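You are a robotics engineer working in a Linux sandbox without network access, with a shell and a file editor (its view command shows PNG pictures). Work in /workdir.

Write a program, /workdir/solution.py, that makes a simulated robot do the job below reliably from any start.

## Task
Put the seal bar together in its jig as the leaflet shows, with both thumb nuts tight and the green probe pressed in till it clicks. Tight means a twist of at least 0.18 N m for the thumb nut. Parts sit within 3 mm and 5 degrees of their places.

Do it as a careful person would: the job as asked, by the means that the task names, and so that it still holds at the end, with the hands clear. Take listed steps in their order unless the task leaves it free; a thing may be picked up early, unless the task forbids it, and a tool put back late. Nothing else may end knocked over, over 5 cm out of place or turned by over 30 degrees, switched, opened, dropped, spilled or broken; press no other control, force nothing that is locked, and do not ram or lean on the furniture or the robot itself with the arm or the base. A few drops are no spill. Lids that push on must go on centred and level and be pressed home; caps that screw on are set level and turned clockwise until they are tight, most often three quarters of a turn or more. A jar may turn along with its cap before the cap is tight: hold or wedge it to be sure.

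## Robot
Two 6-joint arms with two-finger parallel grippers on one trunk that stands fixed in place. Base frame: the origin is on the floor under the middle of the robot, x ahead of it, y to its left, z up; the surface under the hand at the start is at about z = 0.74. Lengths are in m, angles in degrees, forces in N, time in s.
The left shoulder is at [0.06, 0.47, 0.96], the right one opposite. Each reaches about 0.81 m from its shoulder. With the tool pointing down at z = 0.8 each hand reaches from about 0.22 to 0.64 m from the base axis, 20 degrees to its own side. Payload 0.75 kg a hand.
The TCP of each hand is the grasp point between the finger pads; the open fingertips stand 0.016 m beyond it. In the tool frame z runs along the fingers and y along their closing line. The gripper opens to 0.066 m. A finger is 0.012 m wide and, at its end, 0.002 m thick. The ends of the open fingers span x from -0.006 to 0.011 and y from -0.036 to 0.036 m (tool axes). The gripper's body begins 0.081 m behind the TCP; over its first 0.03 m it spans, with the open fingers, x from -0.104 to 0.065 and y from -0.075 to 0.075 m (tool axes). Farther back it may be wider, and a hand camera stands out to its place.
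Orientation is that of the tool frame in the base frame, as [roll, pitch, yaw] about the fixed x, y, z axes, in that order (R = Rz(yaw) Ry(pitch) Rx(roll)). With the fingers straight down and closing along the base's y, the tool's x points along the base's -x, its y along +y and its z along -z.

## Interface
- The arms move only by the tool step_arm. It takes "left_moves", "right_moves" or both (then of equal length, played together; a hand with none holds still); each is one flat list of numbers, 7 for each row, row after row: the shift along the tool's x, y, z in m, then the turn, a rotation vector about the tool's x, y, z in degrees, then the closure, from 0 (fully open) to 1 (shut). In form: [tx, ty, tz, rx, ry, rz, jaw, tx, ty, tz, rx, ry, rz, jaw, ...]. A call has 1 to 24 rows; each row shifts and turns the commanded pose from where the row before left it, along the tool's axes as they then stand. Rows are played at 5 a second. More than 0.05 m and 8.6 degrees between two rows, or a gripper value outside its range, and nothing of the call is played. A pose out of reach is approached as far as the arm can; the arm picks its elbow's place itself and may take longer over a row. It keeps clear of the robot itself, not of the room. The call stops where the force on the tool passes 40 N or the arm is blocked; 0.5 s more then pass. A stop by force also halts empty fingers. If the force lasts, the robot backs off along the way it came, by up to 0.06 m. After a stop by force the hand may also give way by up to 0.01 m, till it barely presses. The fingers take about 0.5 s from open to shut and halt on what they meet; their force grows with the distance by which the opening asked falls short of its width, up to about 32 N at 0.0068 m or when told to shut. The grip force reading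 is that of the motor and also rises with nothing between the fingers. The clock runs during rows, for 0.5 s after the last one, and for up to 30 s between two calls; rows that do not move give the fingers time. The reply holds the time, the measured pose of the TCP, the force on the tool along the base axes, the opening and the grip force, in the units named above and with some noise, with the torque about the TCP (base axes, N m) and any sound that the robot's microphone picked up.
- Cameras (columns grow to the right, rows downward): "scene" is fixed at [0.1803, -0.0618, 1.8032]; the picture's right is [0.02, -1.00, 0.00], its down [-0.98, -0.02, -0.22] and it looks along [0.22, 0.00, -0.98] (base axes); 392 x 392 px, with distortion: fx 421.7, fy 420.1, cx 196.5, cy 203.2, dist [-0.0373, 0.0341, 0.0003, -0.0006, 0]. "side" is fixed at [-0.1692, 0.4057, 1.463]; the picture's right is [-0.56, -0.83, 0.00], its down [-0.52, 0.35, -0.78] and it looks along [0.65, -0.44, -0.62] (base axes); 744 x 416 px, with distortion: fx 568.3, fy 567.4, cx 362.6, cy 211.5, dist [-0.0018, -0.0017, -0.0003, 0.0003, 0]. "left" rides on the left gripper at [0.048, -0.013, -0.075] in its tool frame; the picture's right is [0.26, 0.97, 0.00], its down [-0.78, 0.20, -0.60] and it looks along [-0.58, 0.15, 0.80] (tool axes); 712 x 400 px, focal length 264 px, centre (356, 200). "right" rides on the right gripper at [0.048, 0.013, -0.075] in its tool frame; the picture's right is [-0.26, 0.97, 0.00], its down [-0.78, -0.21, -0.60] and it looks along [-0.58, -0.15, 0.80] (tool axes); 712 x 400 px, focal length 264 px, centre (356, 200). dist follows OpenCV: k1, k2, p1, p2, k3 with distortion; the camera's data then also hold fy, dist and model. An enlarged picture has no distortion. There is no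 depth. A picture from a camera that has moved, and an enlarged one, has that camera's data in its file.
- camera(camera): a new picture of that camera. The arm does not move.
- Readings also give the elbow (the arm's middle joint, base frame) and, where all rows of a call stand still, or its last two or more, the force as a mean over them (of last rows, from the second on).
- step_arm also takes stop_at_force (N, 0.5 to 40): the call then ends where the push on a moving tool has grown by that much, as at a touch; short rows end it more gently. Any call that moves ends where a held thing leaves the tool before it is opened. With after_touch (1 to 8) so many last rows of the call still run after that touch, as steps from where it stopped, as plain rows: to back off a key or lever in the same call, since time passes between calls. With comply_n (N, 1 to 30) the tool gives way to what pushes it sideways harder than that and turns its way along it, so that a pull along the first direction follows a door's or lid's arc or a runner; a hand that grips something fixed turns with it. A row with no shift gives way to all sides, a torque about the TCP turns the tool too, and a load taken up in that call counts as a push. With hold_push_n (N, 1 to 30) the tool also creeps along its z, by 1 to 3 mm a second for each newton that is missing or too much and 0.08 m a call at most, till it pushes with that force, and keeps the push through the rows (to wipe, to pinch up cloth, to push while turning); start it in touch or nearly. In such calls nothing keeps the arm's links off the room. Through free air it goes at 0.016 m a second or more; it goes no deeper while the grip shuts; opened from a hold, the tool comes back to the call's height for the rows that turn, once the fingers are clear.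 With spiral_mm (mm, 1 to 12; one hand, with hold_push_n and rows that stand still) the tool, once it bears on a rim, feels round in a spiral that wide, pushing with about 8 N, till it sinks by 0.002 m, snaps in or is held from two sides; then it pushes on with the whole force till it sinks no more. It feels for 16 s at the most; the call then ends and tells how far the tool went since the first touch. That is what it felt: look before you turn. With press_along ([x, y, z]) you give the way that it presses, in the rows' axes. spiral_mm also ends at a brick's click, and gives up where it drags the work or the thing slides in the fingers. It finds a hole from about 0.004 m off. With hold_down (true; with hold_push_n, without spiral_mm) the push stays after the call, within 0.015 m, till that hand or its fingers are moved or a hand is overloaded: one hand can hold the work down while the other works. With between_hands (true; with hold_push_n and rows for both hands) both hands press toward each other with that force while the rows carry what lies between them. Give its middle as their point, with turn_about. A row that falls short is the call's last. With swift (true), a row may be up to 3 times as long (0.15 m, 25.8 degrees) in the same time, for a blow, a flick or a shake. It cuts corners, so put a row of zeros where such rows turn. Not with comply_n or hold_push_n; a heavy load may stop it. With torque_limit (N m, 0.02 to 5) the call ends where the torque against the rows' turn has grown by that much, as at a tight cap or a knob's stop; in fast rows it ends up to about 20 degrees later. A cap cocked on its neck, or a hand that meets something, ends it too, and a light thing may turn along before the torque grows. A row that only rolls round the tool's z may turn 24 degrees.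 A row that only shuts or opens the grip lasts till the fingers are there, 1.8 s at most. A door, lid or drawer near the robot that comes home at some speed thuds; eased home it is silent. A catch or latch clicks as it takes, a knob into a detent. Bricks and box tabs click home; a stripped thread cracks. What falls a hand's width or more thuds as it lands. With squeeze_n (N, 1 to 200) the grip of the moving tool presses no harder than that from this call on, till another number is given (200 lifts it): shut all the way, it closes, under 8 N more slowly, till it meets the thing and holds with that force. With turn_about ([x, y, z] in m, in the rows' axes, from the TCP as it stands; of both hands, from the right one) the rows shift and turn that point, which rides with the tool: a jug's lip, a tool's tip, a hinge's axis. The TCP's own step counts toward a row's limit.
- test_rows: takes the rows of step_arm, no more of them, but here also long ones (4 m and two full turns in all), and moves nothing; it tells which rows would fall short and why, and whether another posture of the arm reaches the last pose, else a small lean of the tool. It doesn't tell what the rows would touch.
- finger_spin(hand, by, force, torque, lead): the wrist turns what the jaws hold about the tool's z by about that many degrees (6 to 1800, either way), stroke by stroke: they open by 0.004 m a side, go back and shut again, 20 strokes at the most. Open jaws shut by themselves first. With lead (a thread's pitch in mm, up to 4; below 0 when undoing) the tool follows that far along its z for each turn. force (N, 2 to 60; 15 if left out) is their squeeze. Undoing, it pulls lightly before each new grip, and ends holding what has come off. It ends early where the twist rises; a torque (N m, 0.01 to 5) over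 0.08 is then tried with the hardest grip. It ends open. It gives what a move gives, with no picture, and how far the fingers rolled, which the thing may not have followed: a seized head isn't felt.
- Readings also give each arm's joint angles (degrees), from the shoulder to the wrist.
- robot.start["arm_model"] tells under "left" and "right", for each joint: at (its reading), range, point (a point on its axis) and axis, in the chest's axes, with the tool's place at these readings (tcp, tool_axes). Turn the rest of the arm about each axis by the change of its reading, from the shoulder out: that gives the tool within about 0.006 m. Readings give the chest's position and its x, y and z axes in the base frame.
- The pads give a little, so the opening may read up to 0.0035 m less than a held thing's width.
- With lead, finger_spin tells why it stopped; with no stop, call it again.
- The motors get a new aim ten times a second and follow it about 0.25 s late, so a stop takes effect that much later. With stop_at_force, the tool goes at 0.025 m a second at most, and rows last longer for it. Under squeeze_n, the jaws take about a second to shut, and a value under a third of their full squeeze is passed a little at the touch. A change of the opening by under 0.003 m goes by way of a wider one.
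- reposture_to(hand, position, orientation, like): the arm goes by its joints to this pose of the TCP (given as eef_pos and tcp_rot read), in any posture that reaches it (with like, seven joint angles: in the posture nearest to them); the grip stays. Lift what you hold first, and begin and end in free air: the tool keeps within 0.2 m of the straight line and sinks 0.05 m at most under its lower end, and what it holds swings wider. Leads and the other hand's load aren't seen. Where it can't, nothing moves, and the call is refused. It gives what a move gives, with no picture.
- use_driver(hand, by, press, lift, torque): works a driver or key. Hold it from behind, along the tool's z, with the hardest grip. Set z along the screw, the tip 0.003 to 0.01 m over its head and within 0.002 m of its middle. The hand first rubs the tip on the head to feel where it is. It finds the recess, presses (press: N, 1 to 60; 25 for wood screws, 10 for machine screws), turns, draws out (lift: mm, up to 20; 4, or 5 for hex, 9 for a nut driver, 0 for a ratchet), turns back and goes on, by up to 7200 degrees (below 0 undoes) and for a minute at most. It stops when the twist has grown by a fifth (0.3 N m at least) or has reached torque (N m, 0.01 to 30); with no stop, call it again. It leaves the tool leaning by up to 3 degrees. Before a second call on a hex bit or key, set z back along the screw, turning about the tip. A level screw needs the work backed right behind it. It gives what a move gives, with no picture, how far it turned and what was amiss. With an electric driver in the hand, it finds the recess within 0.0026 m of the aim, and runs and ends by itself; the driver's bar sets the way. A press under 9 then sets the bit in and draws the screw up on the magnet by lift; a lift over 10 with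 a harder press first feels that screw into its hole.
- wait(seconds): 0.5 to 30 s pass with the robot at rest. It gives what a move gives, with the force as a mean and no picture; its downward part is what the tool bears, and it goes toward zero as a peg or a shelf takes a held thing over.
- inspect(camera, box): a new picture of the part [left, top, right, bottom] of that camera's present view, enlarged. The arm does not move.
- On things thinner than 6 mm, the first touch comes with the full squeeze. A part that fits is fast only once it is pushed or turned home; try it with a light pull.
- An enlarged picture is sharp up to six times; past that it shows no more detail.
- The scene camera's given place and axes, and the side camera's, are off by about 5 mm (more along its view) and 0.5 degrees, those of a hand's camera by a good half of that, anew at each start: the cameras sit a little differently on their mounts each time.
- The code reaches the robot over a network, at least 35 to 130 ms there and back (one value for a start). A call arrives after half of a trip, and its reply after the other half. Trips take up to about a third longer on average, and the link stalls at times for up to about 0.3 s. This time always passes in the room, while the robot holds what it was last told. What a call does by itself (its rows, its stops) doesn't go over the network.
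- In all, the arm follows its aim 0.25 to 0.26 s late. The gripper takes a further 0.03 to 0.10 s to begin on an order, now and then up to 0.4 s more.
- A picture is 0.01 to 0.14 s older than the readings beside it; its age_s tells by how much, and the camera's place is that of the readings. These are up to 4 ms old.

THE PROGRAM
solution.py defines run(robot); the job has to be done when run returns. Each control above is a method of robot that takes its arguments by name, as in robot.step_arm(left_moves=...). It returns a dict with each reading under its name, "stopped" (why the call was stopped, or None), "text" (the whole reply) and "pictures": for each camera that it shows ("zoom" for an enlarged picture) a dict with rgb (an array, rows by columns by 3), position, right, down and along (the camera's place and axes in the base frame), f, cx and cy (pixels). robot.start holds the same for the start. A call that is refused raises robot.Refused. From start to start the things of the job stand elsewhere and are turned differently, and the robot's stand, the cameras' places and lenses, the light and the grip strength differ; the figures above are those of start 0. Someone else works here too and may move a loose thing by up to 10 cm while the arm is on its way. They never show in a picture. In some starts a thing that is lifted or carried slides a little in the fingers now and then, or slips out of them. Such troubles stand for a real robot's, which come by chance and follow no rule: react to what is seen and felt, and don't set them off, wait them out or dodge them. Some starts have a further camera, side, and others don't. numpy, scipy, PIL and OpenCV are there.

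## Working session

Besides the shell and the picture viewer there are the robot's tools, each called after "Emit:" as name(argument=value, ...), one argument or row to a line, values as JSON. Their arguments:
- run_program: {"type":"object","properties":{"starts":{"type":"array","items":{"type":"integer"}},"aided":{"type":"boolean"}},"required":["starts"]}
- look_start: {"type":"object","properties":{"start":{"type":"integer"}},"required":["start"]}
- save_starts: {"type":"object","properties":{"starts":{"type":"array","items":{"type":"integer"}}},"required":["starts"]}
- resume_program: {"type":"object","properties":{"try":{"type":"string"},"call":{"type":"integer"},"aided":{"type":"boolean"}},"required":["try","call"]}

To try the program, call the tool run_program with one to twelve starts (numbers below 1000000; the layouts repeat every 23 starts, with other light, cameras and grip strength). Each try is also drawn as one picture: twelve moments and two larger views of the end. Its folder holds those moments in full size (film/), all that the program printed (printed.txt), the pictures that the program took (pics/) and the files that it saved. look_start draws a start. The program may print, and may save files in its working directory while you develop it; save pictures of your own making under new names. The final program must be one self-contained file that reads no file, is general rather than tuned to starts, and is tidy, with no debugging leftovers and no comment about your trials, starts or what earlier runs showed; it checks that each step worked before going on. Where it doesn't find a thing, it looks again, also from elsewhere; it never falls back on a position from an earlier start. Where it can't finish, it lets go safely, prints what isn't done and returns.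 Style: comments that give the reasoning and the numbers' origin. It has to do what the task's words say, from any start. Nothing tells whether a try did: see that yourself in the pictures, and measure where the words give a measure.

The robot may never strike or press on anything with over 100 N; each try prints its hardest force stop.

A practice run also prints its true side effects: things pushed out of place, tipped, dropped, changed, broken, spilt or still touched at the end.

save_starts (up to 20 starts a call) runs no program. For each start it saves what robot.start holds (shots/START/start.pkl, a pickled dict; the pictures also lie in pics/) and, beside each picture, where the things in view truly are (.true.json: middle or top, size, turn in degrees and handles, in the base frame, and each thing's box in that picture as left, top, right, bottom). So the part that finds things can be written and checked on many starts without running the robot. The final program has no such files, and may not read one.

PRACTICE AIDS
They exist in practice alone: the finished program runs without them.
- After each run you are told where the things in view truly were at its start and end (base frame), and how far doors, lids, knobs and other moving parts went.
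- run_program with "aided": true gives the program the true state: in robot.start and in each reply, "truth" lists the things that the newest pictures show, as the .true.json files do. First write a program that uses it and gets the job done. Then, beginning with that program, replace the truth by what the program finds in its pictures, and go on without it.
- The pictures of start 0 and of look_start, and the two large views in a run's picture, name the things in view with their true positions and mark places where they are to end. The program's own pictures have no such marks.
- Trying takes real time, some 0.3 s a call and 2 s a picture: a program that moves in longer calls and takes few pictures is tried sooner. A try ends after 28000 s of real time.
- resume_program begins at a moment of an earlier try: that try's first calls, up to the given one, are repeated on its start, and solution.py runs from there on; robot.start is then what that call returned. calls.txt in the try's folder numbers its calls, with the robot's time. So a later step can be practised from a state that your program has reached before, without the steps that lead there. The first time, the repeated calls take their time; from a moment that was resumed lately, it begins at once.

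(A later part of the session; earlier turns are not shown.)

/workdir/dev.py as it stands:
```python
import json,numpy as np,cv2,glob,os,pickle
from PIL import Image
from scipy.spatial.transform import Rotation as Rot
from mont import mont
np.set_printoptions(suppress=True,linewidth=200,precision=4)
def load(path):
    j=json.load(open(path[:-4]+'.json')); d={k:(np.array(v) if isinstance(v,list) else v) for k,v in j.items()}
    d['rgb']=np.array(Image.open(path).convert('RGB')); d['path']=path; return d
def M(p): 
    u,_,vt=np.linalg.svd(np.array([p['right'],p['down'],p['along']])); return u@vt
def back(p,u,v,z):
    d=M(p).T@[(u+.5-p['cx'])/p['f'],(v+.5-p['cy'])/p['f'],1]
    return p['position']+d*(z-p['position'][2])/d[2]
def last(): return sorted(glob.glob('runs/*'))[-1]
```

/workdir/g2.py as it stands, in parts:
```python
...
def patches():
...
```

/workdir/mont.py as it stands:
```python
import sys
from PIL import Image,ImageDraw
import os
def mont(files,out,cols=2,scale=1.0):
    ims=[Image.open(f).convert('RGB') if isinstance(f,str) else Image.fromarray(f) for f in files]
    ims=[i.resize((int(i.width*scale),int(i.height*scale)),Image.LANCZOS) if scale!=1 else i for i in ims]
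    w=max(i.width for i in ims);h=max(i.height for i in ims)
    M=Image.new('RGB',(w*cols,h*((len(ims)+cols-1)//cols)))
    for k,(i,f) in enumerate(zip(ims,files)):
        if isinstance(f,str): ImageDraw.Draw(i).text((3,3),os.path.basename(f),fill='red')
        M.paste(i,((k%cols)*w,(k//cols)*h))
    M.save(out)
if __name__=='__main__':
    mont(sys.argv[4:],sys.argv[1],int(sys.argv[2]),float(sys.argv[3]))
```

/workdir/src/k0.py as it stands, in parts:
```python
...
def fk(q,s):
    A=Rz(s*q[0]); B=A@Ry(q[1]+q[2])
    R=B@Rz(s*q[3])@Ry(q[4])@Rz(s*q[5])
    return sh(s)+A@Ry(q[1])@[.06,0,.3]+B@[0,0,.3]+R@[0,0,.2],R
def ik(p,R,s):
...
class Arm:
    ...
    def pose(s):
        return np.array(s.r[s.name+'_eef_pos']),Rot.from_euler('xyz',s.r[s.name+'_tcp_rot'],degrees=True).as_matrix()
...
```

View /workdir/v/a.png

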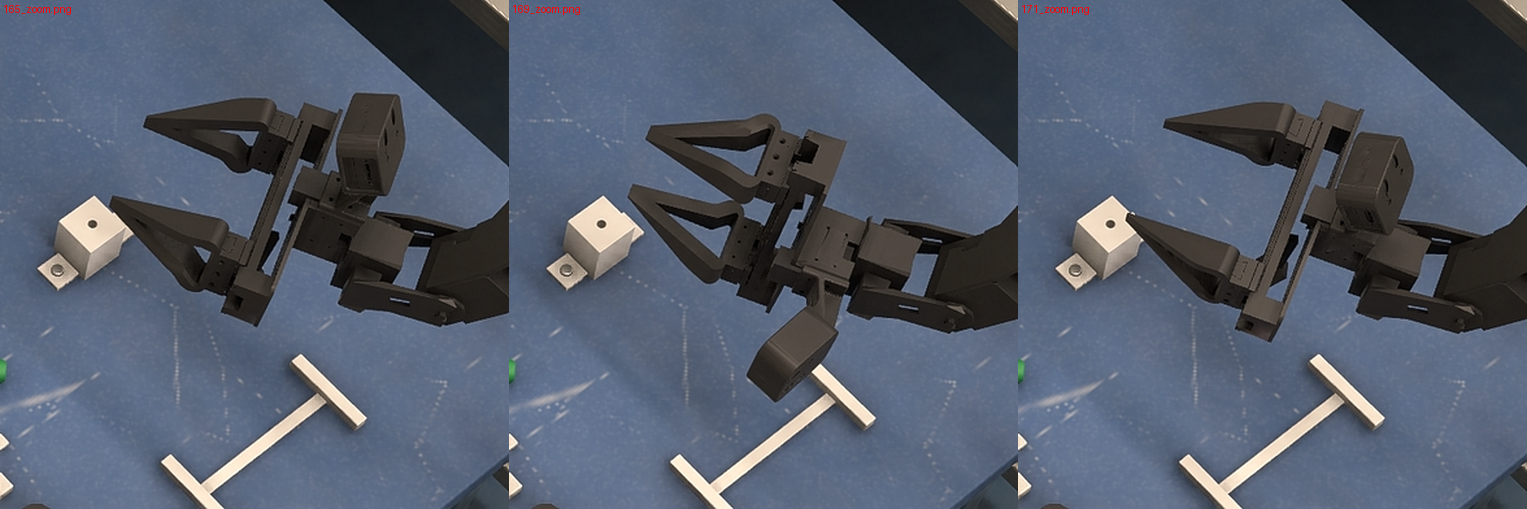

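View /workdir/v/b.png

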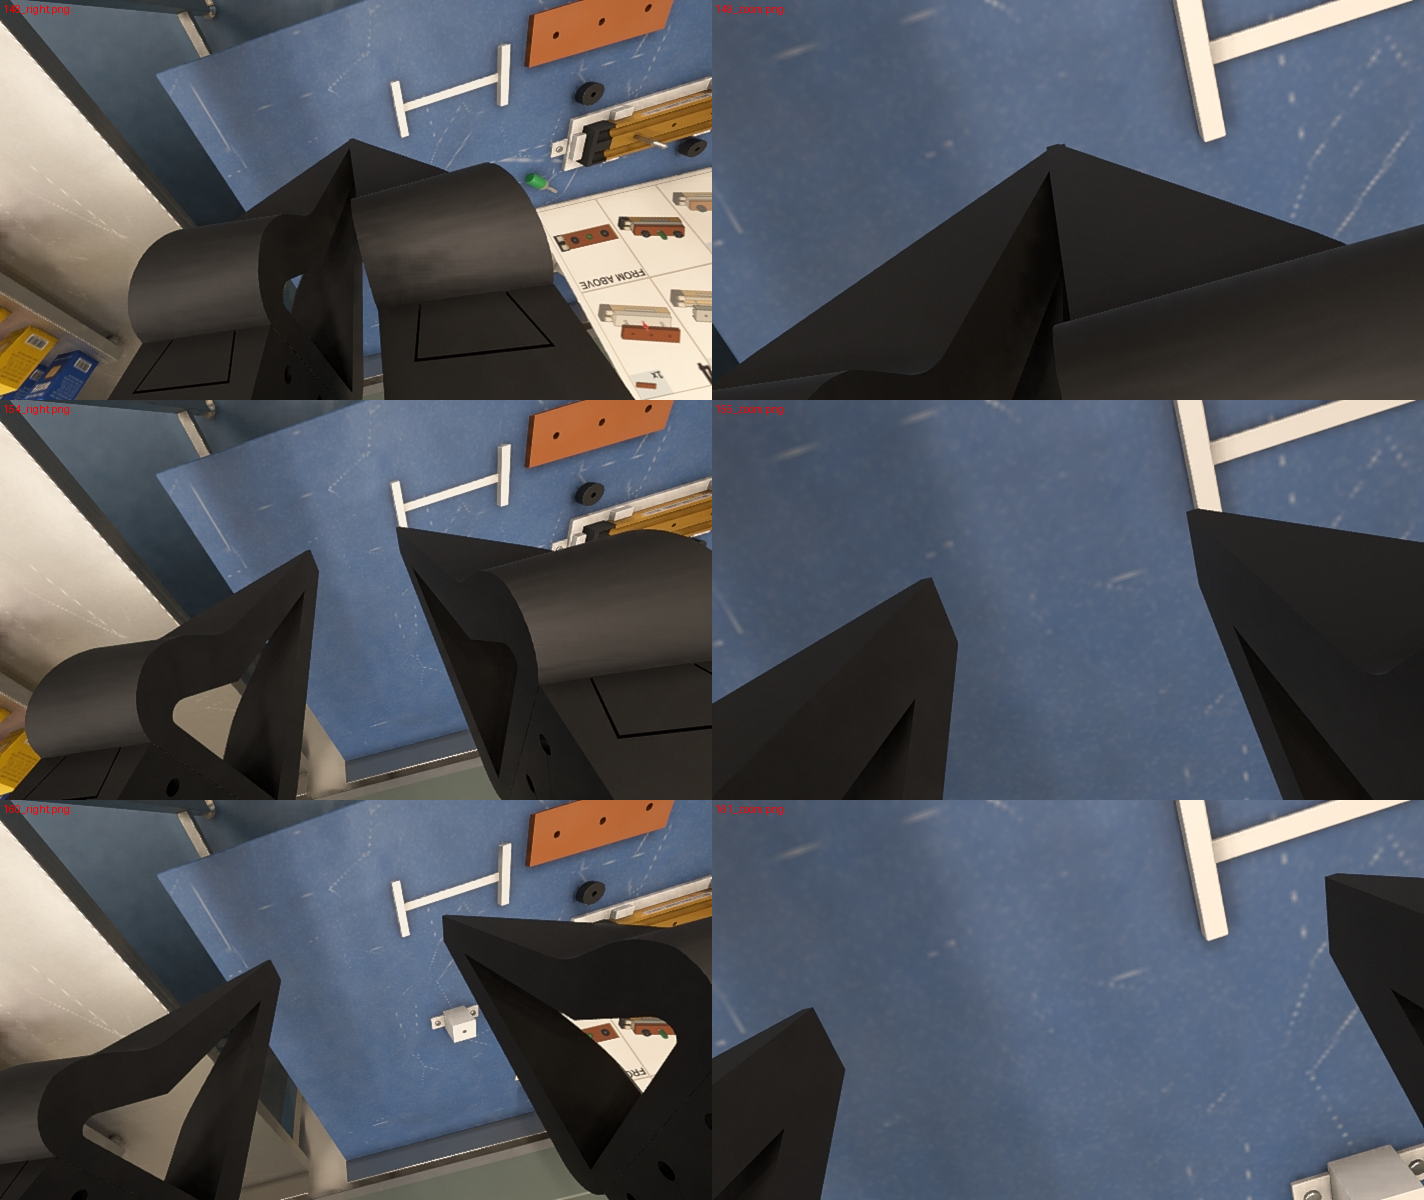

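```bash
cd /workdir; python3 - <<'EOF'
from dev import *
from scipy.optimize import least_squares
d='runs/006_start11/pics/'
P={66:load(d+'160_right.png'),33:load(d+'154_right.png'),0:load(d+'148_right.png')};Z={66:load(d+'161_zoom.png'),33:load(d+'155_zoom.png')}
L=pickle.load(open('runs/006_start11/log.pkl','rb'))
r=[x for x in L if abs(x[3]['right_finger_gap']-.0331)<.001][0][3]
Rt=Rot.from_euler('xyz',r['right_tcp_rot'],degrees=True).as_matrix()
Rc=M(P[33])@Rt; print(Rc, Rt.T@(P[33]['position']-r['right_eef_pos']))
def ray(p,u,v): return Rc.T@[(u+.5-p['cx'])/p['f'],(v+.5-p['cy'])/p['f'],1]
def tri(obs):
    A=[];b=[]
    for p,u,v,y in obs:
        dd=ray(p,u,v);dd/=np.linalg.norm(dd);Q=np.eye(3)-np.outer(dd,dd);A.append(Q);b.append(-Q@[0,y,0])
    x,rs,*_=np.linalg.lstsq(np.vstack(A),np.hstack(b),rcond=None);return x,rs
A=tri([(Z[66],101,208,-33),(Z[66],614,77,33),(Z[33],220,177,-16.5),(Z[33],475,112,16.5)]);B=tri([(Z[66],133,270,-33),(Z[66],618,153,33),(Z[33],246,242,-16.5),(Z[33],487,184,16.5)])
print(A,B)
cam=np.array([0,0,16])-(A[0]+B[0])/2; print('cam',cam)
def onplane(p,u,v,y):
    dd=ray(p,u,v);return cam+dd*(y-cam[1])/dd[1]
for p,u,v,y in[(P[66],239,399,-33),(P[66],583,363,33),(P[33],297,399,-16.5),(P[66],130,251,-33),(P[66],100,258,-33),(P[66],60,280,-33),(P[66],38,330,-33),(P[66],50,360,-33),(P[66],110,399,-33),(P[66],540,150,33),(P[66],565,158,33),(P[66],620,133,33),(P[66],700,160,33),(P[66],711,200,33),(P[33],250,220,-16.5),(P[33],180,240,-16.5),(P[33],137,300,-16.5)]:
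    print(u,v,onplane(p,u,v,y))
def line(a,b):
    n=[np.cross(ray(p,*s),ray(p,*e)) for p,s,e,y in(a,b)]
    for z in(16,0,-20,-40,-50):
        print(z,np.linalg.solve([n[0][:2],n[1][:2]],[n[0]@(cam+[0,-a[3],-z]),n[1]@(cam+[0,-b[3],-z])]))
line((P[66],(265,162),(130,240),-33),(P[0],(346,141),(218,217),0))
line((P[66],(448,115),(590,123),33),(P[0],(355,139),(447,170),0))
EOF
```

```text
[[-0.2542  0.9672  0.0015]
 [-0.7766 -0.2032 -0.5963]
 [-0.5764 -0.1527  0.8028]] [ 0.0489  0.0121 -0.0744]
(array([-38.5478, -11.7247,  92.2113]), array([0.1607])) (array([-48.5881, -11.801 ,  92.5119]), array([0.1923]))
cam [ 43.568   11.7629 -76.3616]
239 399 [-20.6241 -33.     -54.8802]
583 363 [ -5.2994  33.     -59.7099]
297 399 [-16.5347 -16.5    -57.2458]
130 251 [ 21.1097 -33.     -46.234 ]
100 258 [ 23.7208 -33.     -49.9283]
60 280 [ 25.3176 -33.     -54.9814]
38 330 [ 22.873 -33.    -60.352]
50 360 [ 19.3621 -33.     -62.2841]
110 399 [  9.1478 -33.     -63.3263]
540 150 [ 20.5369  33.     -41.7055]
565 158 [ 22.016   33.     -46.8725]
620 133 [ 28.0044  33.     -52.9868]
700 160 [ 28.8074  33.     -59.6996]
711 200 [ 26.5593  33.     -61.5059]
250 220 [ 16.3072 -16.5    -37.8559]
180 240 [ 25.5621 -16.5    -52.072 ]
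137 300 [ 25.4163 -16.5    -60.5963]
16 [  2.0377 -10.2386]
0 [ -2.4412 -43.7445]
-20 [ -8.0399 -85.6269]
-40 [ -13.6385 -127.5094]
-50 [ -16.4379 -148.4506]
16 [ 5.7548 -0.7821]
0 [8.8114 6.4872]
-20 [12.6322 15.5738]
-40 [16.453  24.6604]
-50 [18.3634 29.2037]
```

```bash
cd /workdir
cat > src/a_geo.py <<'EOF'
import numpy as np
import cv2
from scipy.spatial import ConvexHull
from scipy.spatial.transform import Rotation

MM = 1e-3
TABLE = 0.74                                    # height of the bench top
EX, EY, EZ = np.eye(3)
rad, deg, norm = np.radians, np.degrees, np.linalg.norm


# ---------------------------------------------------------------- geometry

def unit(v):
    v = np.asarray(v, float)
    return v / norm(v, axis=-1, keepdims=True)


def rot(axis, angle):
    """Rotation matrix about a unit axis; the angle in degrees."""
    x, y, z = axis
    k = np.array([[0, -z, y], [z, 0, -x], [-y, x, 0]])
    return np.eye(3) + np.sin(rad(angle)) * k + (1 - np.cos(rad(angle))) * k @ k


def frame(p=(0, 0, 0), R=np.eye(3)):
    T = np.eye(4)
    T[:3, :3], T[:3, 3] = R, p
    return T


def inv(T):
    return frame(-T[:3, :3].T @ T[:3, 3], T[:3, :3].T)


def apply(T, points):
    return np.asarray(points, float) @ T[:3, :3].T + T[:3, 3]


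def shifted(T, d):
    return frame(T[:3, 3] + d, T[:3, :3])


def twist(x, pivot):
    """The motion that turns by the rotation vector x[3:] about pivot, then shifts by x[:3]."""
    R = Rotation.from_rotvec(x[3:]).as_matrix()
    return frame(pivot - R @ pivot + x[:3], R)


def offset(A, B):
    """Shift and rotation vector, in base axes, that lead from pose A to pose B."""
    return np.r_[B[:3, 3] - A[:3, 3], Rotation.from_matrix(B[:3, :3] @ A[:3, :3].T).as_rotvec()]


def between(A, B, t):
    return twist(offset(A, B) * t, A[:3, 3]) @ A


def heading(v):
    return deg(np.arctan2(v[1], v[0]))


def wrap(angle, period=360):
    return (angle + period / 2) % period - period / 2


class Solid:
    """A convex body, given by its corners and kept as half-spaces."""

    def __init__(self, corners, planes=None):
        self.corners = np.asarray(corners, float)
        if planes is None:
            planes = np.unique(ConvexHull(self.corners).equations.round(7), axis=0)
        self.planes = planes

    def at(self, T):
        return Solid(apply(T, self.corners), self.planes @ inv(T))

    def distance(self, points):
        """Distance of points from the body, negative inside; too small beside an edge."""
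        return (points @ self.planes[:, :3].T + self.planes[:, 3]).max(-1)

    def hides(self, eye, points, margin=-0.2 * MM):
        """Which points the body, grown by margin, hides from the eye."""
        start = self.planes[:, :3] @ eye + self.planes[:, 3] - margin
        rate = (points - eye) @ self.planes[:, :3].T
        t = -start / np.where(abs(rate) < 1e-12, 1e-12, rate)
        enter = np.where(rate < 0, t, 0).max(1)
        leave = np.where(rate >= 0, t, 1).min(1)
        return np.maximum(enter, 0) < np.minimum(leave, 1)


def box(x, y, z):
    """A box between the given limits, in mm."""
    return Solid(np.array([[a, b, c] for a in x for b in y for c in z]) * MM)


def ring(axis, n):
    """n unit vectors round an axis."""
    u = unit(np.cross(axis, EX if abs(axis[0]) < 0.9 else EY))
    a = (np.arange(n) + 0.5) * 2 * np.pi / n
    return np.outer(np.cos(a), u) + np.outer(np.sin(a), np.cross(axis, u))

EOF
cat > src/b_vision.py <<'EOF'

# ---------------------------------------------------------------- seeing

BLUE, BRASS, BROWN, GREEN, LIGHT, DARK, ANY = range(7)


class Shape:
    """What a rigid thing looks like: edges to measure it by, patches of colour to find
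    it by, and convex bodies that hide things and must not be hit.  Built in mm."""

    def __init__(self):
        # An edge point: place, tangent, direction into its face, that face's normal, colour.
        self.edges = np.zeros((0, 13))
        self.patches = np.zeros((0, 4))         # place, colour
        self.tubes = []                         # their outline depends on the view
        self.solids = []

    def _add_edges(self, points, tangent, inward, normal, colour):
        columns = np.broadcast_arrays(points * MM, tangent, inward, normal)
        self.edges = np.vstack([self.edges, np.c_[np.hstack(columns), [colour] * len(points)]])

    def line(self, a, b, inward, normal, colour, step=3):
        a, b = np.array(a, float), np.array(b, float)
        n = max(3, int(norm(b - a) / step))
        self._add_edges(np.linspace(a, b, n + 2)[1:-1], unit(b - a), inward, normal, colour)

    def block(self, x, y, z, colour, faces="xyz"):
        """A box with the rims of its faces across the named axes."""
        limits = (x, y, z)
        self.solids.append(box(*limits))
        for i in map("xyz".index, faces):
            for side in (0, 1):
                for j in {0, 1, 2} - {i}:
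                    for end in (0, 1):
                        a = np.zeros(3)
                        a[i], a[j] = limits[i][side], limits[j][end]
                        along = np.eye(3)[3 - i - j]
                        self.line(a + along * limits[3 - i - j][0], a + along * limits[3 - i - j][1],
                                  np.eye(3)[j] * (1 - 2 * end), np.eye(3)[i] * (2 * side - 1), colour)

    def circle(self, centre, normal, radius, colour, hole=False):
        out = ring(normal, int(np.clip(5 * radius, 16, 48)))
        self._add_edges(centre + radius * out, np.cross(normal, out), out if hole else -out,
                        normal, colour)

    def tube(self, a, b, radius, colour, ends=(True, True)):
        """A cylinder, with the rims of those ends that have a sharp one."""
        a, b = np.array(a, float), np.array(b, float)
        axis = unit(b - a)
        self.tubes.append((a * MM, b * MM, radius * MM, colour))
        self.solids.append(Solid(np.vstack([e + radius * ring(axis, 12) for e in (a, b)]) * MM))
        out = ring(axis, int(np.clip(5 * radius, 16, 48)))
        for centre, normal, sharp in zip((a, b), (-axis, axis), ends):
            if sharp:
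                self.circle(centre, normal, radius, colour)
                self._add_edges(centre + radius * out, np.cross(axis, out), -normal, out, colour)

    def patch(self, xs, ys, zs, colour):
        grid = np.stack(np.meshgrid(xs, ys, zs), -1).reshape(-1, 3) * MM
        self.patches = np.vstack([self.patches, np.c_[grid, [colour] * len(grid)]])

    def plus(self, other, T):
        """This shape together with another that stands at T in its frame."""
        both, R = Shape(), T[:3, :3]
        e, p = other.edges, other.patches
        both.edges = np.vstack([self.edges, np.c_[apply(T, e[:, :3]), e[:, 3:6] @ R.T,
                                                  e[:, 6:9] @ R.T, e[:, 9:12] @ R.T, e[:, 12]]])
        both.patches = np.vstack([self.patches, np.c_[apply(T, p[:, :3]), p[:, 3]]])
        both.tubes = self.tubes + [(apply(T, a), apply(T, b), r, c) for a, b, r, c in other.tubes]
        both.solids = self.solids + self.solids_at(other, T)
        return both

    def solids_at(self, T):
        return [s.at(T) for s in self.solids]

    def outline(self, eye):
        """The edge points that face the eye: place, tangent, inward direction, colour."""
        e = self.edges
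        e = e[(unit(eye - e[:, :3]) * e[:, 9:12]).sum(1) > 0.12]
        found = [e[:, [0, 1, 2, 3, 4, 5, 6, 7, 8, 12]]]
        for a, b, radius, colour in self.tubes:
            axis = unit(b - a)
            across = eye - a - axis * ((eye - a) @ axis)
            sine = radius / norm(across)
            if sine < 0.9:
                n = int(np.clip(norm(b - a) / MM, 6, 40))
                for side in (-1, 1):
                    out = sine * unit(across) + side * np.sqrt(1 - sine ** 2) * np.cross(axis, unit(across))
                    points = np.linspace(a, b, n + 2)[1:-1] + radius * out
                    found.append(np.c_[points, np.tile(np.r_[axis, -out, colour], (n, 1))])
        return np.vstack(found)


def tints(rgb):
    """Logarithmic lightness, red against blue, and green against both: light of another
    strength or cast only adds a constant to each."""
    r, g, b = np.moveaxis(np.log(cv2.GaussianBlur(rgb, (0, 0), 0.7) + 8), 2, 0)
    return np.stack([(r + g + b) / 3, r - b, g - (r + b) / 2], -1)


def bench_tint(rgb):
    t = tints(rgb.astype(np.float32)).reshape(-1, 3)
    return np.median(t[(t[:, 1] < -0.25) & (t[:, 0] > np.log(50))], axis=0)


class Shot:
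    """A picture without distortion, with the pose of its camera."""

    def __init__(self, picture, pose, tint, screens=()):
        self.rgb = picture["rgb"].astype(np.float32)
        self.f = picture["f"]
        self.centre = np.array([picture["cx"], picture["cy"]]) - 0.5
        self.size = np.array(self.rgb.shape[1::-1])
        self.pose = pose
        self.screens = list(screens)            # solids in the camera's frame that hide things
        # Against the bench's blue, grey things are 0.5 redder, brass and the plate 1.3;
        # brass is 0.25 greener than the plate, and the probe 0.5.
        light, red, green = np.moveaxis(tints(self.rgb) - tint, 2, 0)
        self.colours = np.where(light > -0.1, LIGHT, DARK).astype(np.uint8)
        self.colours[(red < 0.22) & (light > -0.7)] = BLUE
        self.colours[red > 0.85] = BROWN
        self.colours[(red > 0.8) & (green > 0.11)] = BRASS
        self.colours[(red < 0.7) & (green > 0.28)] = GREEN

    def pixels(self, points):
        """Where points show, and how far ahead of the camera they are."""
        c = apply(inv(self.pose), points)
        return self.centre + self.f * c[..., :2] / np.maximum(c[..., 2:], 1e-3), c[..., 2]

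    def covers(self, uv, border=4):
        return ((uv > border) & (uv < self.size - 1 - border)).all(-1)

    def colour_at(self, uv):
        u, v = np.moveaxis(np.clip(np.rint(uv), 0, self.size - 1).astype(int), -1, 0)
        return self.colours[v, u]

    def point_at(self, uv, height):
        ray = self.pose[:3, :3] @ np.r_[(np.asarray(uv) - self.centre) / self.f, 1]
        return self.pose[:3, 3] + ray * (height - self.pose[2, 3]) / ray[2]

    def sees(self, points, solids):
        uv, depth = self.pixels(points)
        seen = self.covers(uv) & (depth > 0.02)
        for solid in solids:
            seen[seen] = ~solid.hides(self.pose[:3, 3], points[seen])
        local = apply(inv(self.pose), points)
        for solid in self.screens:
            seen[seen] = ~solid.hides(np.zeros(3), local[seen], 0.7 * MM)
        return seen

    def edge_offsets(self, uv, normal, colour, reach):
        """How far along normal (which points into the face) the best edge lies from each
        pixel, and whether there is one with the face's colour on its inner side."""
        steps = np.arange(-reach - 2, reach + 3)
        path = uv[:, None] + steps[:, None] * normal[:, None]
        along = normal[:, None, ::-1] * [1.5, -1.5]
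        profile = sum(cv2.remap(self.rgb, (path + k * along).astype(np.float32), None, cv2.INTER_LINEAR,
                                borderMode=cv2.BORDER_REPLICATE) for k in (-1, 0, 1)) / 3
        slope = norm(profile[:, 2:] - profile[:, :-2], axis=2)
        before, mid, after = slope[:, :-2], slope[:, 1:-1], slope[:, 2:]
        inner = self.colour_at(path[:, 2:-2] + 2.5 * normal[:, None])
        fits = (inner == colour[:, None]) | (colour[:, None] == ANY)
        peak = (mid > before) & (mid >= after) & (mid > 9) & fits
        score = peak * np.sqrt(mid) * np.exp(-0.5 * (steps[2:-2] / (0.6 * reach)) ** 2)
        i, k = np.arange(len(uv)), score.argmax(1)
        bend = np.minimum(before[i, k] - 2 * mid[i, k] + after[i, k], -1e-6)
        return steps[2:-2][k] + 0.5 * (before[i, k] - after[i, k]) / bend, peak[i, k]


def spread(shift, turn):
    """Standard deviations of a pose from mm and degrees, each one number or three."""
    return np.r_[np.ones(3) * shift * MM, rad(np.ones(3) * turn)]


def match_colours(shape, T, shot, sigma, pivot, solids):
    """The pose near T at which the shape's patches lie best on their colours.  Random
    poses are drawn round the best of the last round while the picture is sharpened."""
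    points = apply(T, shape.patches[:, :3])
    seen = shot.sees(points, solids + shape.solids_at(T))
    if seen.sum() < 8:
        return T
    points, colour = points[seen], shape.patches[seen, 3].astype(int)
    blur = np.clip(0.4 * norm(sigma[:3]) * shot.f / norm(points.mean(0) - shot.pose[:3, 3]), 2, 12)
    rng, mean, cov = np.random.default_rng(0), np.zeros(6), np.eye(6) * 1.5
    for turn in range(12):
        if turn % 3 == 0:
            # A dark pixel may be the robot in the way, so it counts half.
            fit = np.stack([cv2.GaussianBlur(np.where(shot.colours == c, 1, 0.4 * (shot.colours == DARK))
                                             .astype(np.float32), (0, 0), max(1, blur / 2 ** (turn / 3)))
                            for c in range(ANY)])
        x = rng.multivariate_normal(mean, cov, 600)
        turns = Rotation.from_rotvec(x[:, 3:] * sigma[3:]).as_matrix()
        uv, _ = shot.pixels((points - pivot) @ turns.transpose(0, 2, 1) + (pivot + x[:, :3] * sigma[:3])[:, None])
        u, v = np.moveaxis(np.clip(np.rint(uv), 0, shot.size - 1).astype(int), -1, 0)
        score = 150 * np.where(shot.covers(uv, 0), fit[colour, v, u], 0.6).mean(1) - 0.5 * (x ** 2).sum(1)
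        best = x[np.argsort(-score)[:60]]
        mean, cov = best.mean(0), 1.4 * np.cov(best.T)
    return twist(mean * sigma, pivot) @ T


class Fit:
    """A measured pose; share is the part of the expected edge points that were found."""

    def __init__(self, pose, found, share, cov):
        self.pose, self.found, self.share, self.cov = pose, found, share, cov


def match_edges(shape, T, prior, shots, sigma, pivot, solids, reaches):
    """Least squares on the distances between the shape's edges and the pictures', which
    are sought again within each of the reaches (mm).  The prior pose holds what the
    edges leave open."""
    found = expected = 0
    for reach in reaches:
        x = offset(frame(pivot), T @ inv(prior) @ frame(pivot))
        centre = pivot + x[:3]
        rows, misses, noises, widths, expected = [], [], [], [], 0
        for shot in shots:
            e = shape.outline(apply(inv(T), shot.pose[:3, 3]))
            e = e[shot.sees(apply(T, e[:, :3]), solids + shape.solids_at(T))]
            if len(e) == 0:
                continue
            points = apply(T, e[:, :3])
            uv, depth = shot.pixels(points)
            tangent, inward = (shot.pixels(apply(T, e[:, :3] + 1e-4 * e[:, k:k + 3]))[0] - uv for k in (3, 6))
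            normal = unit(tangent[:, ::-1] * [1, -1] + 1e-12)
            normal *= np.where((normal * inward).sum(1) < 0, -1, 1)[:, None]
            scale = shot.f / np.median(depth)
            pixels = int(np.clip(round(reach * MM * scale), 2, 30))
            miss, ok = shot.edge_offsets(uv, normal, e[:, 9].astype(int), pixels)
            slant = ((uv - shot.centre) * normal).sum(1) / shot.f
            pull = (np.c_[normal, -slant] * (shot.f / depth)[:, None]) @ shot.pose[:3, :3].T
            rows.append(np.c_[pull, np.cross(points - centre, pull)][ok])
            misses.append(miss[ok])
            noises.append(np.hypot(0.3, 0.1 * MM * shot.f / depth)[ok])
            widths.append(np.full(ok.sum(), pixels / 4))
            expected += len(e)
        if not rows:
            return Fit(prior, 0, 0, np.diag(sigma ** 2))
        J, miss, noise, width = np.vstack(rows), *map(np.concatenate, (misses, noises, widths))
        step = np.zeros(6)
        for narrowing in (3, 2, 1, 1):
            # Neighbouring points share their errors, so four count as one.
            weight = 0.25 / noise ** 2 / (1 + ((miss - J @ step) / (narrowing * np.maximum(width, noise))) ** 2) ** 2
            information = J.T @ (J * weight[:, None]) + np.diag(sigma ** -2)
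            step = np.linalg.solve(information, J.T @ (weight * miss) - x / sigma ** 2)
        T = twist(step, centre) @ T
        found = int((abs(miss - J @ step) < 2 * noise).sum())
    return Fit(T, found, found / expected, np.linalg.inv(information))


def locate(shape, T, shots, sigma, pivot=None, solids=()):
    """Measure a shape that is expected at T, give or take sigma about the pivot."""
    pivot, solids = T[:3, 3] if pivot is None else pivot, list(solids)
    starts = [(T, (3, 2, 1.5, 1, 0.7, 0.5)), (T, (1, 0.7, 0.5, 0.5))]
    if norm(sigma[:3]) > 2 * MM:
        rough = match_colours(shape, T, shots[0], sigma, pivot, solids)
        starts += [(rough, (4, 3, 2, 1.5, 1, 0.7, 0.5)), (rough, (2, 1.5, 1, 1, 0.7, 0.5))]
    fits = [match_edges(shape, start, T, shots, sigma, pivot, solids, reaches) for start, reaches in starts]
    return max(fits, key=lambda fit: fit.found)

EOF
sed -i 's/both.solids = self.solids + self.solids_at(other, T)/both.solids = self.solids + other.solids_at(T)/' src/b_vision.py
cat > src/c_shapes.py <<'EOF'

# ---------------------------------------------------------------- the things
# Sizes in mm, measured in enlarged pictures.

span = np.linspace
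BAR_TOP, STUD_TOP, STUD_Y, GROOVE_X = 28, 67, 52, 16


def make_bar():
    """The bar in its jig.  Origin: on the bench under the middle hole; the black block is at -y."""
    s, top = Shape(), BAR_TOP
    s.block((-27, 27), (-85, 85), (8, top), BRASS)
    s.block((-29, 29), (-113, -85), (8, top), DARK)
    # The grooves interrupt the rim at which the brass meets the block.
    across_groove = (abs(s.edges[:, 1] + 85 * MM) < 1e-6) & (abs(abs(s.edges[:, 0]) - GROOVE_X * MM) < 9.5 * MM)
    s.edges = s.edges[~across_groove]
    s.circle((0, 0, top), EZ, 2.9, BRASS, hole=True)
    for side in (-1, 1):
        x = side * GROOVE_X
        for wall in (-1, 1):
            s.line((x + wall * 6.5, -85, top), (x + wall * 6.5, 77, top), wall * EX, EZ, BRASS, 6)
        s.line((x - 6, 77.2, top), (x + 6, 77.2, top), EY, EZ, BRASS, 2)
        s.tube((0, side * STUD_Y, top), (0, side * STUD_Y, STUD_TOP - 3), 2.95, ANY, (False, False))
        s.solids += [box((-2, 2), side * STUD_Y + np.array([-2, 2]), (top, STUD_TOP))]
        s.solids += [box((side * 28, side * 40), (y - 12, y + 12), (8, 18)) for y in (-62, 62)]
    s.solids += [box((-42, 42), (-128, 100), (0, 7.5)), box((-20, 20), (-124, 96), (8, 18)),
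                 box((-12, 12), (-152, 124), (0, 5))]
    s.patch(span(-24, 24, 5), span(-82, 82, 20), top, BRASS)
    s.patch(span(-26, 26, 6), span(-110, -88, 4), top, DARK)
    s.patch((-39, 39), span(-124, 96, 20), 8, LIGHT)
    s.patch(span(-38, 38, 8), (-126, 98), 8, LIGHT)
    s.patch((-48, 48), span(-124, 96, 20), 0, BLUE)
    s.patch((-38, -28, -18, 18, 28, 38), (-134, 106), 0, BLUE)
    return s


BAR = make_bar()


def fingers(gap):
    """The two fingers as wedges, in the tool's frame."""
    profile = [(-5, 16, 1), (5, 16, 1), (-19, -56, 27), (17, -38, 25), (-15, -80, 27), (15, -80, 27)]
    knuckle = [(17, -38, 25), (26, -50, 27), (27, -60, 27), (15, -66, 27), (0, -50, 27)]
    return [Solid([np.array([x, side * (gap / MM / 2 + y), z]) * MM for x, z, thick in part for y in (0, thick)])
            for side in (-1, 1) for part in (profile, knuckle)]

EOF
cat > lib.py <<'EOF'
from dev import *
for f in ('a_geo','b_vision','c_shapes'): exec(open(f'/workdir/src/{f}.py').read())
def campose(p): return frame(p['position'],M(p).T)
def overlay(shot,items,solids=(),im=None,col=(255,0,0)):
    im=shot.rgb.astype(np.uint8).copy() if im is None else im
    for shape,T in items:
        e=shape.outline(apply(inv(T),shot.pose[:3,3])); P=apply(T,e[:,:3]); P=P[shot.sees(P,list(solids)+shape.solids_at(T))]
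        for u in shot.pixels(P)[0]: cv2.circle(im,tuple(np.round(u*16).astype(int)),13,col,-1,cv2.LINE_AA,4)
    return im
def wire(shot,solids,im=None,col=(0,255,0)):
    im=shot.rgb.astype(np.uint8).copy() if im is None else im
    for s in solids:
        uv,z=shot.pixels(s.corners)
        if (z>.005).all(): cv2.polylines(im,[cv2.convexHull(np.clip(uv,-5000,5000).round().astype(np.int32))],True,col,1,cv2.LINE_AA)
    return im
def mount(s):
    R=np.array([[-.2542*s,.9672,0],[-.7766,-.2032*s,-.5963],[-.5764,-.1527*s,.8028]]);u,_,vt=np.linalg.svd(R)
    return frame([.0489-.0035,.0121*s,-.0744],(u@vt).T)
EOF
cat > g3.py <<'EOF'
from lib import *
import sys,time
out=[]
for st,(bx,by) in {0:(.525,-.05),11:(.525,0),16:(.475,.05)}.items():
    d=f'runs/006_start{st}/pics/'; B=frame([bx,by+.014,.74]); ims=[]
    for name,s in(('left',-1),('right',1)):
        fs=sorted(glob.glob(d+f'*_{name}.png')); tint=bench_tint(load(fs[0])['rgb']); E=np.eye(3)
        for f in fs[1:15]:
            n=int(os.path.basename(f)[:3]); p=load(f); z=load(d+'%03d_zoom.png'%(n+1))
            scr=[x.at(inv(mount(s))) for x in fingers(.066)]
            C=campose(p); tool=C@inv(mount(s)); C0=frame(tool[:3,3],E@tool[:3,:3])@mount(s)
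            shots=[Shot(q,C0,tint,scr) for q in(p,z)]
            t=time.time(); fit=locate(BAR,B,shots,spread(8,4),tool[:3,3])
            Ct=B@inv(fit.pose)@C0; true=Ct@inv(mount(s)); o=offset(tool,true)
            print(st,name,n,fit.found,round(fit.share,2),(o[:3]*1000).round(1),deg(o[3:]).round(2),(np.sqrt(np.diag(fit.cov))*[1e3,1e3,1e3,57,57,57]).round(2),round(time.time()-t,1))
            if fit.share>.5: E=true[:3,:3]@tool[:3,:3].T
            out.append((st,s,tool,true,fit.share,fit.cov,f))
            ims.append(overlay(shots[0],[(BAR,fit.pose)]))
    mont(ims[:9],f'v/a{st}.png',3,.7)
pickle.dump(out,open('v/arm.pkl','wb'))
EOF
python3 g3.py
```

```text
0 left 9 812 0.93 [-0.4 -2.9 -0.1] [-1.58  0.88  0.2 ] [0.16 0.21 0.23 0.09 0.07 0.02] 0.3Traceback (most recent call last):
  File "/workdir/g3.py", line 9, in <module>
    n=int(os.path.basename(f)[:3]); p=load(f); z=load(d+'%03d_zoom.png'%(n+1))
                                                 ~~~~^^^^^^^^^^^^^^^^^^^^^^^^^
  File "/workdir/dev.py", line 7, in load
    j=json.load(open(path[:-4]+'.json')); d={k:(np.array(v) if isinstance(v,list) else v) for k,v in j.items()}
                ~~~~^^^^^^^^^^^^^^^^^^^
FileNotFoundError: [Errno 2] No such file or directory: 'runs/006_start0/pics/014_zoom.json'
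```

```bash
cd /workdir; sed -i "s|z=load(d+'%03d_zoom.png'%(n+1))|al=sorted(glob.glob(d+'*.png')); z=load(al[al.index(f)+1])|" g3.py; python3 g3.py | cut -c1-75 | awk '{$1=$1};1'
```

```text
0 left 9 812 0.93 [-0.4 -2.9 -0.1] [-1.58 0.88 0.2 ] [0.16 0.21 0.23 0.09
0 left 13 852 0.69 [ 2.3 -3.4 1.3] [-1.34 0.48 0.63] [0.3 0.19 0.66 0.0
0 left 17 594 0.72 [ 4.2 -2.1 0.9] [-1.1 1.19 0.24] [0.21 0.25 0.28 0.1
0 left 22 890 0.92 [ 4.5 -2. 2.3] [-1.17 0.17 0.68] [0.15 0.08 0.22 0.0
0 left 26 909 0.72 [ 4.4 -2.3 2.2] [-1.24 0.53 0.61] [0.18 0.1 0.32 0.0
0 left 31 712 0.8 [ 3.8 -1.9 0.8] [-0.97 -0.04 0.73] [0.39 0.33 0.68 0.13
0 left 34 779 0.89 [ 5. -1.2 1.9] [-1.06 0.42 0.57] [0.15 0.09 0.22 0.0
0 left 39 973 0.78 [6. 0.7 1.5] [-0.76 0.61 1.03] [0.16 0.08 0.34 0.06 0
0 left 43 848 0.91 [ 4. -0.8 0.7] [-1.12 0.33 0.39] [0.23 0.13 0.3 0.0
0 left 48 481 0.53 [-9.6 -7. -5.2] [ 0.76 -3.06 2.21] [0.26 0.66 0.34 0.1
0 left 51 764 0.61 [5.5 0.9 4.5] [-0.58 1.52 1.1 ] [0.66 0.63 1.15 0.1 0
0 left 55 908 0.77 [3.1 1.9 0.2] [-0.87 0.97 0.52] [0.23 0.19 0.41 0.08 0
0 left 59 627 0.53 [ -7.8 6.1 -12.1] [-0.64 -1.88 0.29] [0.5 1.15 0.56
0 left 63 664 0.94 [-0.2 1.8 -1.1] [-1.07 1.13 0.47] [0.54 0.25 0.48 0.1
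0 right 87 843 0.9 [-3.7 3.5 -1.8] [-2.12 -1.69 2.37] [0.33 0.36 0.36 0.1
0 right 90 781 0.94 [-1.6 1.8 -0.7] [-2.01 -0.98 2.17] [0.24 0.41 0.29 0.
0 right 94 673 0.94 [-3.4 4.1 -1.9] [-1.93 -1.72 2.49] [0.24 0.22 0.23 0.
0 right 99 683 0.6 [3.8 2.3 8. ] [-1.31 -1.16 1.42] [0.76 1.16 0.78 0.15 0
0 right 104 674 0.69 [-0.4 4.5 -1.1] [-1.72 -1.31 3.05] [0.27 0.2 0.62 0
0 right 108 786 0.7 [ 0.3 4.2 -0.9] [-2.05 -1.14 2.89] [0.22 0.1 0.29 0.
0 right 113 678 0.78 [3.4 4.4 2. ] [-1.93 -0.4 2.42] [0.23 0.28 0.43 0.1
0 right 118 816 0.75 [-2.1 1.4 -3.7] [-1.47 -1.32 2.78] [0.36 0.24 0.49 0
0 right 121 609 0.58 [ -8. 2.6 -14.9] [-1.91 -6.45 2.33] [0.21 0.39 0.3
0 right 126 521 0.68 [ 3.2 -0.2 0.2] [-1.64 -0.42 1.97] [0.59 0.33 0.35 0
0 right 129 480 0.39 [-8.3 1.7 7.6] [-1.49 -2.49 2.78] [0.65 0.67 0.83 0
0 right 134 845 0.72 [ 2.6 -1.4 2.6] [-1.64 -0.75 2.34] [0.17 0.16 0.14 0
0 right 138 626 0.75 [ 0.2 -2. -0.7] [-1.49 -1.18 2.58] [0.22 0.26 0.21 0
0 right 143 664 0.74 [-0.9 -0.5 0.1] [-2.23 -1.5 1.88] [0.67 0.47 0.39 0
11 left 9 820 0.92 [-4.5 -8.4 3.2] [ 0.25 -4.26 -3.61] [0.26 0.2 0.28 0.0
11 left 14 784 0.62 [-5.3 -3.3 -1.1] [ 2.35 -4.69 -2.56] [0.34 0.18 0.65 0.
11 left 17 867 0.68 [-2.7 -5.8 0.1] [ 1.01 -4.48 -2.06] [0.59 0.49 0.73 0.
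11 left 21 836 0.81 [-7.4 -5.5 -5.2] [ 2.32 -4.9 -1.95] [0.21 0.09 0.3 0.
11 left 25 819 0.72 [ -4.6 -12.1 7.4] [-0.13 -3.06 -4.21] [0.37 0.42 0.47
11 left 29 525 0.48 [-4.6 -3.8 3.6] [-0.9 -4.03 -3.32] [0.39 0.39 0.49 0.
11 left 33 370 0.47 [-4.6 1.5 9.1] [-3.9 -1.45 -6.73] [0.34 0.37 0.43 0.
11 left 38 645 0.78 [-4.6 -6.5 -2.1] [ 1.82 -4.74 -2.53] [0.28 0.15 0.39 0.
11 left 42 311 0.47 [-23.9 -3.9 24.5] [ 0. -2.59 -5.47] [0.64 0.96 1.03
11 left 46 802 0.69 [-4. -7.2 -0.1] [ 1.79 -4.17 -2.77] [0.24 0.2 0.37 0.
11 left 50 788 0.71 [-3.2 -8.6 0.3] [ 1.09 -4.08 -2.41] [0.39 0.28 0.3 0.
11 left 54 441 0.54 [-4.7 -3. 3. ] [ 0.76 -4.38 -3.61] [0.9 0.44 0.94 0.
11 left 58 697 0.71 [ -4.1 -12.1 10.7] [-0.3 -2.73 -3.54] [0.4 0.39 0.53
11 left 62 641 0.76 [ -7. -14.4 11. ] [ 0.48 -3.19 -4.11] [0.73 0.33 0.29
11 right 86 769 0.9 [ 1.1 -4.4 13.8] [ 5.2 2.98 -0.05] [0.36 0.37 0.37 0.
11 right 89 834 0.94 [-3.8 -4.2 2.3] [ 4.07 4.85 -0.19] [0.23 0.31 0.28 0
11 right 93 606 0.89 [11.7 -5.2 13.9] [ 6.35 0.91 -2.53] [0.26 0.83 0.55 0
11 right 97 797 0.73 [ 9. -16.9 -4.7] [ 0.2 5.89 -3.76] [0.56 1.05 0.8
11 right 102 729 0.75 [ 8.5 -4. 11.4] [ 4.92 3.01 -2.54] [0.26 0.2 0.54
11 right 106 747 0.86 [ 5.3 -3.7 10.4] [ 4.99 3.09 -2.06] [0.24 0.13 0.36
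11 right 111 635 0.77 [-0.7 -6.9 0.6] [ 2.91 5.62 -2.51] [0.2 0.28 0.45
11 right 116 825 0.84 [14.4 -8.9 19. ] [ 6.48 -0.93 -2.81] [0.36 0.24 0.5
11 right 119 518 0.53 [-10.4 -7.6 -8.3] [ 3.3 0.95 -1.34] [0.25 0.34 0.
11 right 124 509 0.42 [-9.5 2.5 4.5] [-0.37 1.31 -8.32] [0.72 0.55 0.88
11 right 128 504 0.54 [ -9. -12.6 -7. ] [ 3.44 0.4 -1.55] [0.2 0.31 0.
11 right 133 971 0.82 [ 0. -9.9 0.2] [ 2.78 5.24 -1.46] [0.15 0.17 0.14
11 right 137 783 0.79 [ 0.1 -7.9 4.2] [ 3.38 4.51 -1.41] [0.2 0.19 0.17
11 right 142 649 0.71 [ -0.5 -10.6 -2.3] [ 2.45 5.01 -1.44] [0.74 0.59 0.
16 left 9 629 0.73 [1.1 9.7 3.4] [-4.02 4.69 6.41] [0.32 0.3 0.4 0.11 0
16 left 14 758 0.86 [1. 5.9 6.7] [-4.1 3.71 6.46] [0.18 0.24 0.25 0.12
16 left 18 774 0.89 [ 0.8 5.1 10.5] [-4.17 3.78 4.53] [0.54 0.63 0.56 0.
16 left 22 826 0.9 [ 8.2 7.6 13.4] [-4.32 3.66 5.75] [0.2 0.1 0.3 0.0
16 left 26 895 0.74 [-0.9 5.7 5.5] [-3.1 4.58 4.4 ] [0.78 0.51 0.59 0.
16 left 30 908 0.77 [0.2 5. 8.5] [-3.03 4.64 5.78] [0.32 0.24 0.33 0.07
16 left 33 678 0.72 [ 0.8 14. 0.2] [-3.95 4.02 6.76] [0.23 0.24 0.24 0.
16 left 38 852 0.74 [ 0.9 5. 10.9] [-3.38 4.65 5.54] [0.2 0.14 0.14 0.
16 left 43 650 0.7 [ 0.9 7.3 12.2] [-3.91 5.23 4.6 ] [0.58 0.34 0.2 0.1
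16 left 47 564 0.49 [ -9.7 16.5 -10.5] [-3.38 1.41 6.68] [0.35 0.77 0.41
16 left 50 778 0.7 [-2.2 5.1 7.3] [-3.67 4.52 5.12] [0.34 0.15 0.15 0.0
16 left 55 851 0.74 [ 4.1 9. 11.1] [-5.76 4.63 4.96] [0.76 0.65 0.89 0.
16 left 58 659 0.95 [3.4 7. 8.8] [-4.53 4.22 6.51] [0.5 0.28 0.51 0.13
16 left 63 812 0.72 [-1.1 8.6 3.1] [-3.72 5.34 5.67] [0.35 0.3 0.4 0.
16 right 87 660 0.82 [-6.1 3.2 -5.2] [ 0.17 -2.48 2.61] [0.32 0.61 0.46 0
16 right 90 854 0.69 [-3.1 -1.7 -3.7] [-0.82 -0.58 2.8 ] [0.47 0.21 0.73 0
16 right 94 496 0.8 [ 1.1 -7.7 -4.2] [-1.93 0.24 2.4 ] [0.52 0.62 0.65 0.
16 right 98 581 0.6 [ 2.4 3. -3.3] [-0.65 1.94 2.93] [0.26 0.15 0.34 0.
16 right 103 661 0.67 [ 2.2 -6.7 -2.2] [-2.3 0.54 2.25] [0.54 0.63 0.76
16 right 107 760 0.87 [-2.4 -4.1 -4.1] [-1.01 -0.22 2.78] [0.4 0.29 0.37
16 right 110 665 0.78 [ 2.6 -7.6 -3.2] [-2.54 0.18 2.07] [0.2 0.23 0.38
16 right 115 757 0.85 [-3.6 0.6 0.1] [ 0.17 -1.51 2.44] [0.36 0.22 0.37
16 right 118 791 0.7 [ 1.2 -3.1 -3.6] [-2.45 -0.17 2.19] [0.18 0.27 0.27 0
16 right 123 465 0.48 [-8.5 -2.5 1.1] [-2.1 -2.05 2.56] [0.23 0.42 0.37
16 right 127 820 0.7 [ 2.3 -1. -3.5] [-2.68 -0.32 2.02] [0.18 0.3 0.23 0
16 right 131 840 0.7 [ 2.9 -0.7 -3.1] [-2.65 -0.28 2.14] [0.28 0.4 0.3 0
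16 right 135 905 0.79 [ 3.6 -0.5 -2.8] [-2.99 -0.64 1.71] [0.12 0.17 0.15
16 right 139 781 0.68 [ 4.6 0.6 -2.5] [-3. -1.57 1.04] [0.39 0.55 0.54
```

```bash
cd /workdir; cat > g4.py <<'EOF'
from lib import *
from scipy.optimize import least_squares
K={};exec(open('src/k0.py').read(),K);fk,ik=K['fk'],K['ik']
D=pickle.load(open('v/arm.pkl','rb'))
for st in(0,11,16):
  for s in(-1,1):
    S=[(ik(a[:3,3]-a[:3,0]*.0035+a[:3,2]*.0005,a[:3,:3],s)[0],a,b) for t,ss,a,b,sh,c,f in D if t==st and ss==s and sh>.6]
    for mode in('q','q+base','q+base+rot'):
        def f(x,prior=True):
            o=[]
            for q,a,b in S:
                T0=frame(*fk(q,s)); T=frame(*fk(q+x[:6],s))@inv(T0)@a
                T=T@twist(x[6:12],np.zeros(3))
                if 'base' in mode: T=shifted(T,x[12:15])
                if 'rot' in mode: T=twist(np.r_[0,0,0,x[15:18]],T[:3,3])@T
                o.append(offset(T,b)/spread(1,.3))
            return np.r_[np.concatenate(o),x/np.r_[[.1]*6,spread(3,.3),[.02]*3,[.1]*3]] if prior else np.array(o)
        r=least_squares(f,np.zeros(18),loss='soft_l1')
        x=r.x; print(st,s,len(S),mode,'rms',(np.median(abs(f(x,False)),0)*1.48*[1,1,1,.3,.3,.3]).round(2),'dq',deg(x[:6]).round(1),'cam',(x[6:9]*1e3).round(1),'base',(x[12:15]*1e3).round(0),deg(x[15:]).round(1))
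EOF
python3 g4.py | awk '{$1=$1};1'
```

```text
0 -1 12 q rms [0.52 0.36 0.45 0.11 0.13 0.1 ] dq [-0.5 -0.2 -0.1 1.4 0.1 -0.2] cam [-2.5 2.2 2.4] base [0. 0. 0.] [0. 0. 0.]
0 -1 12 q+base rms [0.64 0.31 0.57 0.1 0.17 0.09] dq [-0.3 -0.1 -0. 1.4 -0. -0.1] cam [-2.4 2.2 3.5] base [1. 2. 2.] [0. 0. 0.]
0 -1 12 q+base+rot rms [0.26 0.33 0.56 0.08 0.19 0.06] dq [-0.3 -0.1 -0.1 0.7 -0.2 -0.6] cam [-3. 2. 4.3] base [-1. 1. 2.] [-0.6 1. 0.5]
0 1 12 q rms [0.44 0.43 0.65 0.19 0.19 0.07] dq [ 0.6 0. -0.4 -1.7 0.7 -1.6] cam [-1.9 -1.9 2.6] base [0. 0. 0.] [0. 0. 0.]
0 1 12 q+base rms [0.42 0.33 0.65 0.19 0.2 0.06] dq [ 0.5 0. -0.3 -1.7 0.6 -1.7] cam [-1.9 -1.9 2.6] base [-0. 1. 0.] [0. 0. 0.]
0 1 12 q+base+rot rms [0.43 0.81 0.57 0.11 0.18 0.05] dq [ 0.7 -0.3 -0.5 -1.7 0.5 -1.8] cam [-1.8 -1.9 3.8] base [-1. -2. -3.] [-0.4 0.6 -0.3]
11 -1 10 q rms [1.04 0.62 1.77 0.14 0.53 0.18] dq [ 1.8 -1.3 1.6 -3.1 -2.8 -1.1] cam [ 0.6 -1.6 2.4] base [0. 0. 0.] [0. 0. 0.]
11 -1 10 q+base rms [0.74 0.47 1.13 0.12 0.29 0.04] dq [ 1.1 -0.3 0.2 -2.9 -2.4 -1.8] cam [ 0.5 -1.6 2.5] base [-8. -2. 1.] [0. 0. 0.]
11 -1 10 q+base+rot rms [0.6 0.38 1.08 0.15 0.21 0.12] dq [ 0.7 -0.3 -0.4 -3.5 -2.6 -2.4] cam [ 0. -1.5 3.8] base [-14. -3. -1.] [-0.2 1.2 0.2]
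11 1 11 q rms [0.94 0.9 1.47 0.55 0.24 0.2 ] dq [-2.3 -0.5 -0.1 6.4 1.2 -2. ] cam [-0.9 -1.1 -1.2] base [0. 0. 0.] [0. 0. 0.]
11 1 11 q+base rms [0.35 0.6 0.79 0.1 0.2 0.1 ] dq [-1.7 -0.4 -0.8 6.2 1.5 -1.3] cam [-0.7 -0.8 -1.1] base [ 2. -5. -3.] [0. 0. 0.]
11 1 11 q+base+rot rms [0.41 0.65 0.88 0.09 0.22 0.13] dq [-1.2 -0.1 -1.1 5.3 1.4 -2.3] cam [-1. -0.8 -0.7] base [ 3. -8. -2.] [ 0.9 1.1 -1.4]
16 -1 13 q rms [0.61 0.72 1.04 0.17 0.17 0.2 ] dq [-2.1 -0.7 0.5 5.5 0.5 2.4] cam [ 1.2 1.8 -4.3] base [0. 0. 0.] [0. 0. 0.]
16 -1 13 q+base rms [0.61 0.56 0.96 0.13 0.21 0.14] dq [-1.6 -0.9 0.4 5.4 0.6 2.9] cam [ 1.2 1.7 -5.5] base [ 4. 3. -3.] [0. 0. 0.]
16 -1 13 q+base+rot rms [0.45 0.46 0.68 0.07 0.19 0.08] dq [-1.4 -0.5 0. 4.6 0.7 2.2] cam [ 1. 1.2 -5.1] base [ 3. 4. -1.] [-0.7 0.8 1. ]
16 1 13 q rms [0.45 0.8 0.48 0.21 0.23 0.11] dq [-0.3 0.3 -0.5 -0.1 1.4 -3.2] cam [0.1 3.1 2.8] base [0. 0. 0.] [0. 0. 0.]
16 1 13 q+base rms [0.42 0.45 0.39 0.1 0.15 0.06] dq [-0.1 0.1 0.1 -0.1 1.3 -3. ] cam [0.5 3.5 2.1] base [3. 1. 1.] [0. 0. 0.]
16 1 13 q+base+rot rms [0.35 0.69 0.45 0.11 0.22 0.05] dq [ 0.2 0.2 0.2 -0.3 1.3 -3.4] cam [0.2 3.8 1.9] base [5. 0. 3.] [ 0.5 0.1 -0.7]
```

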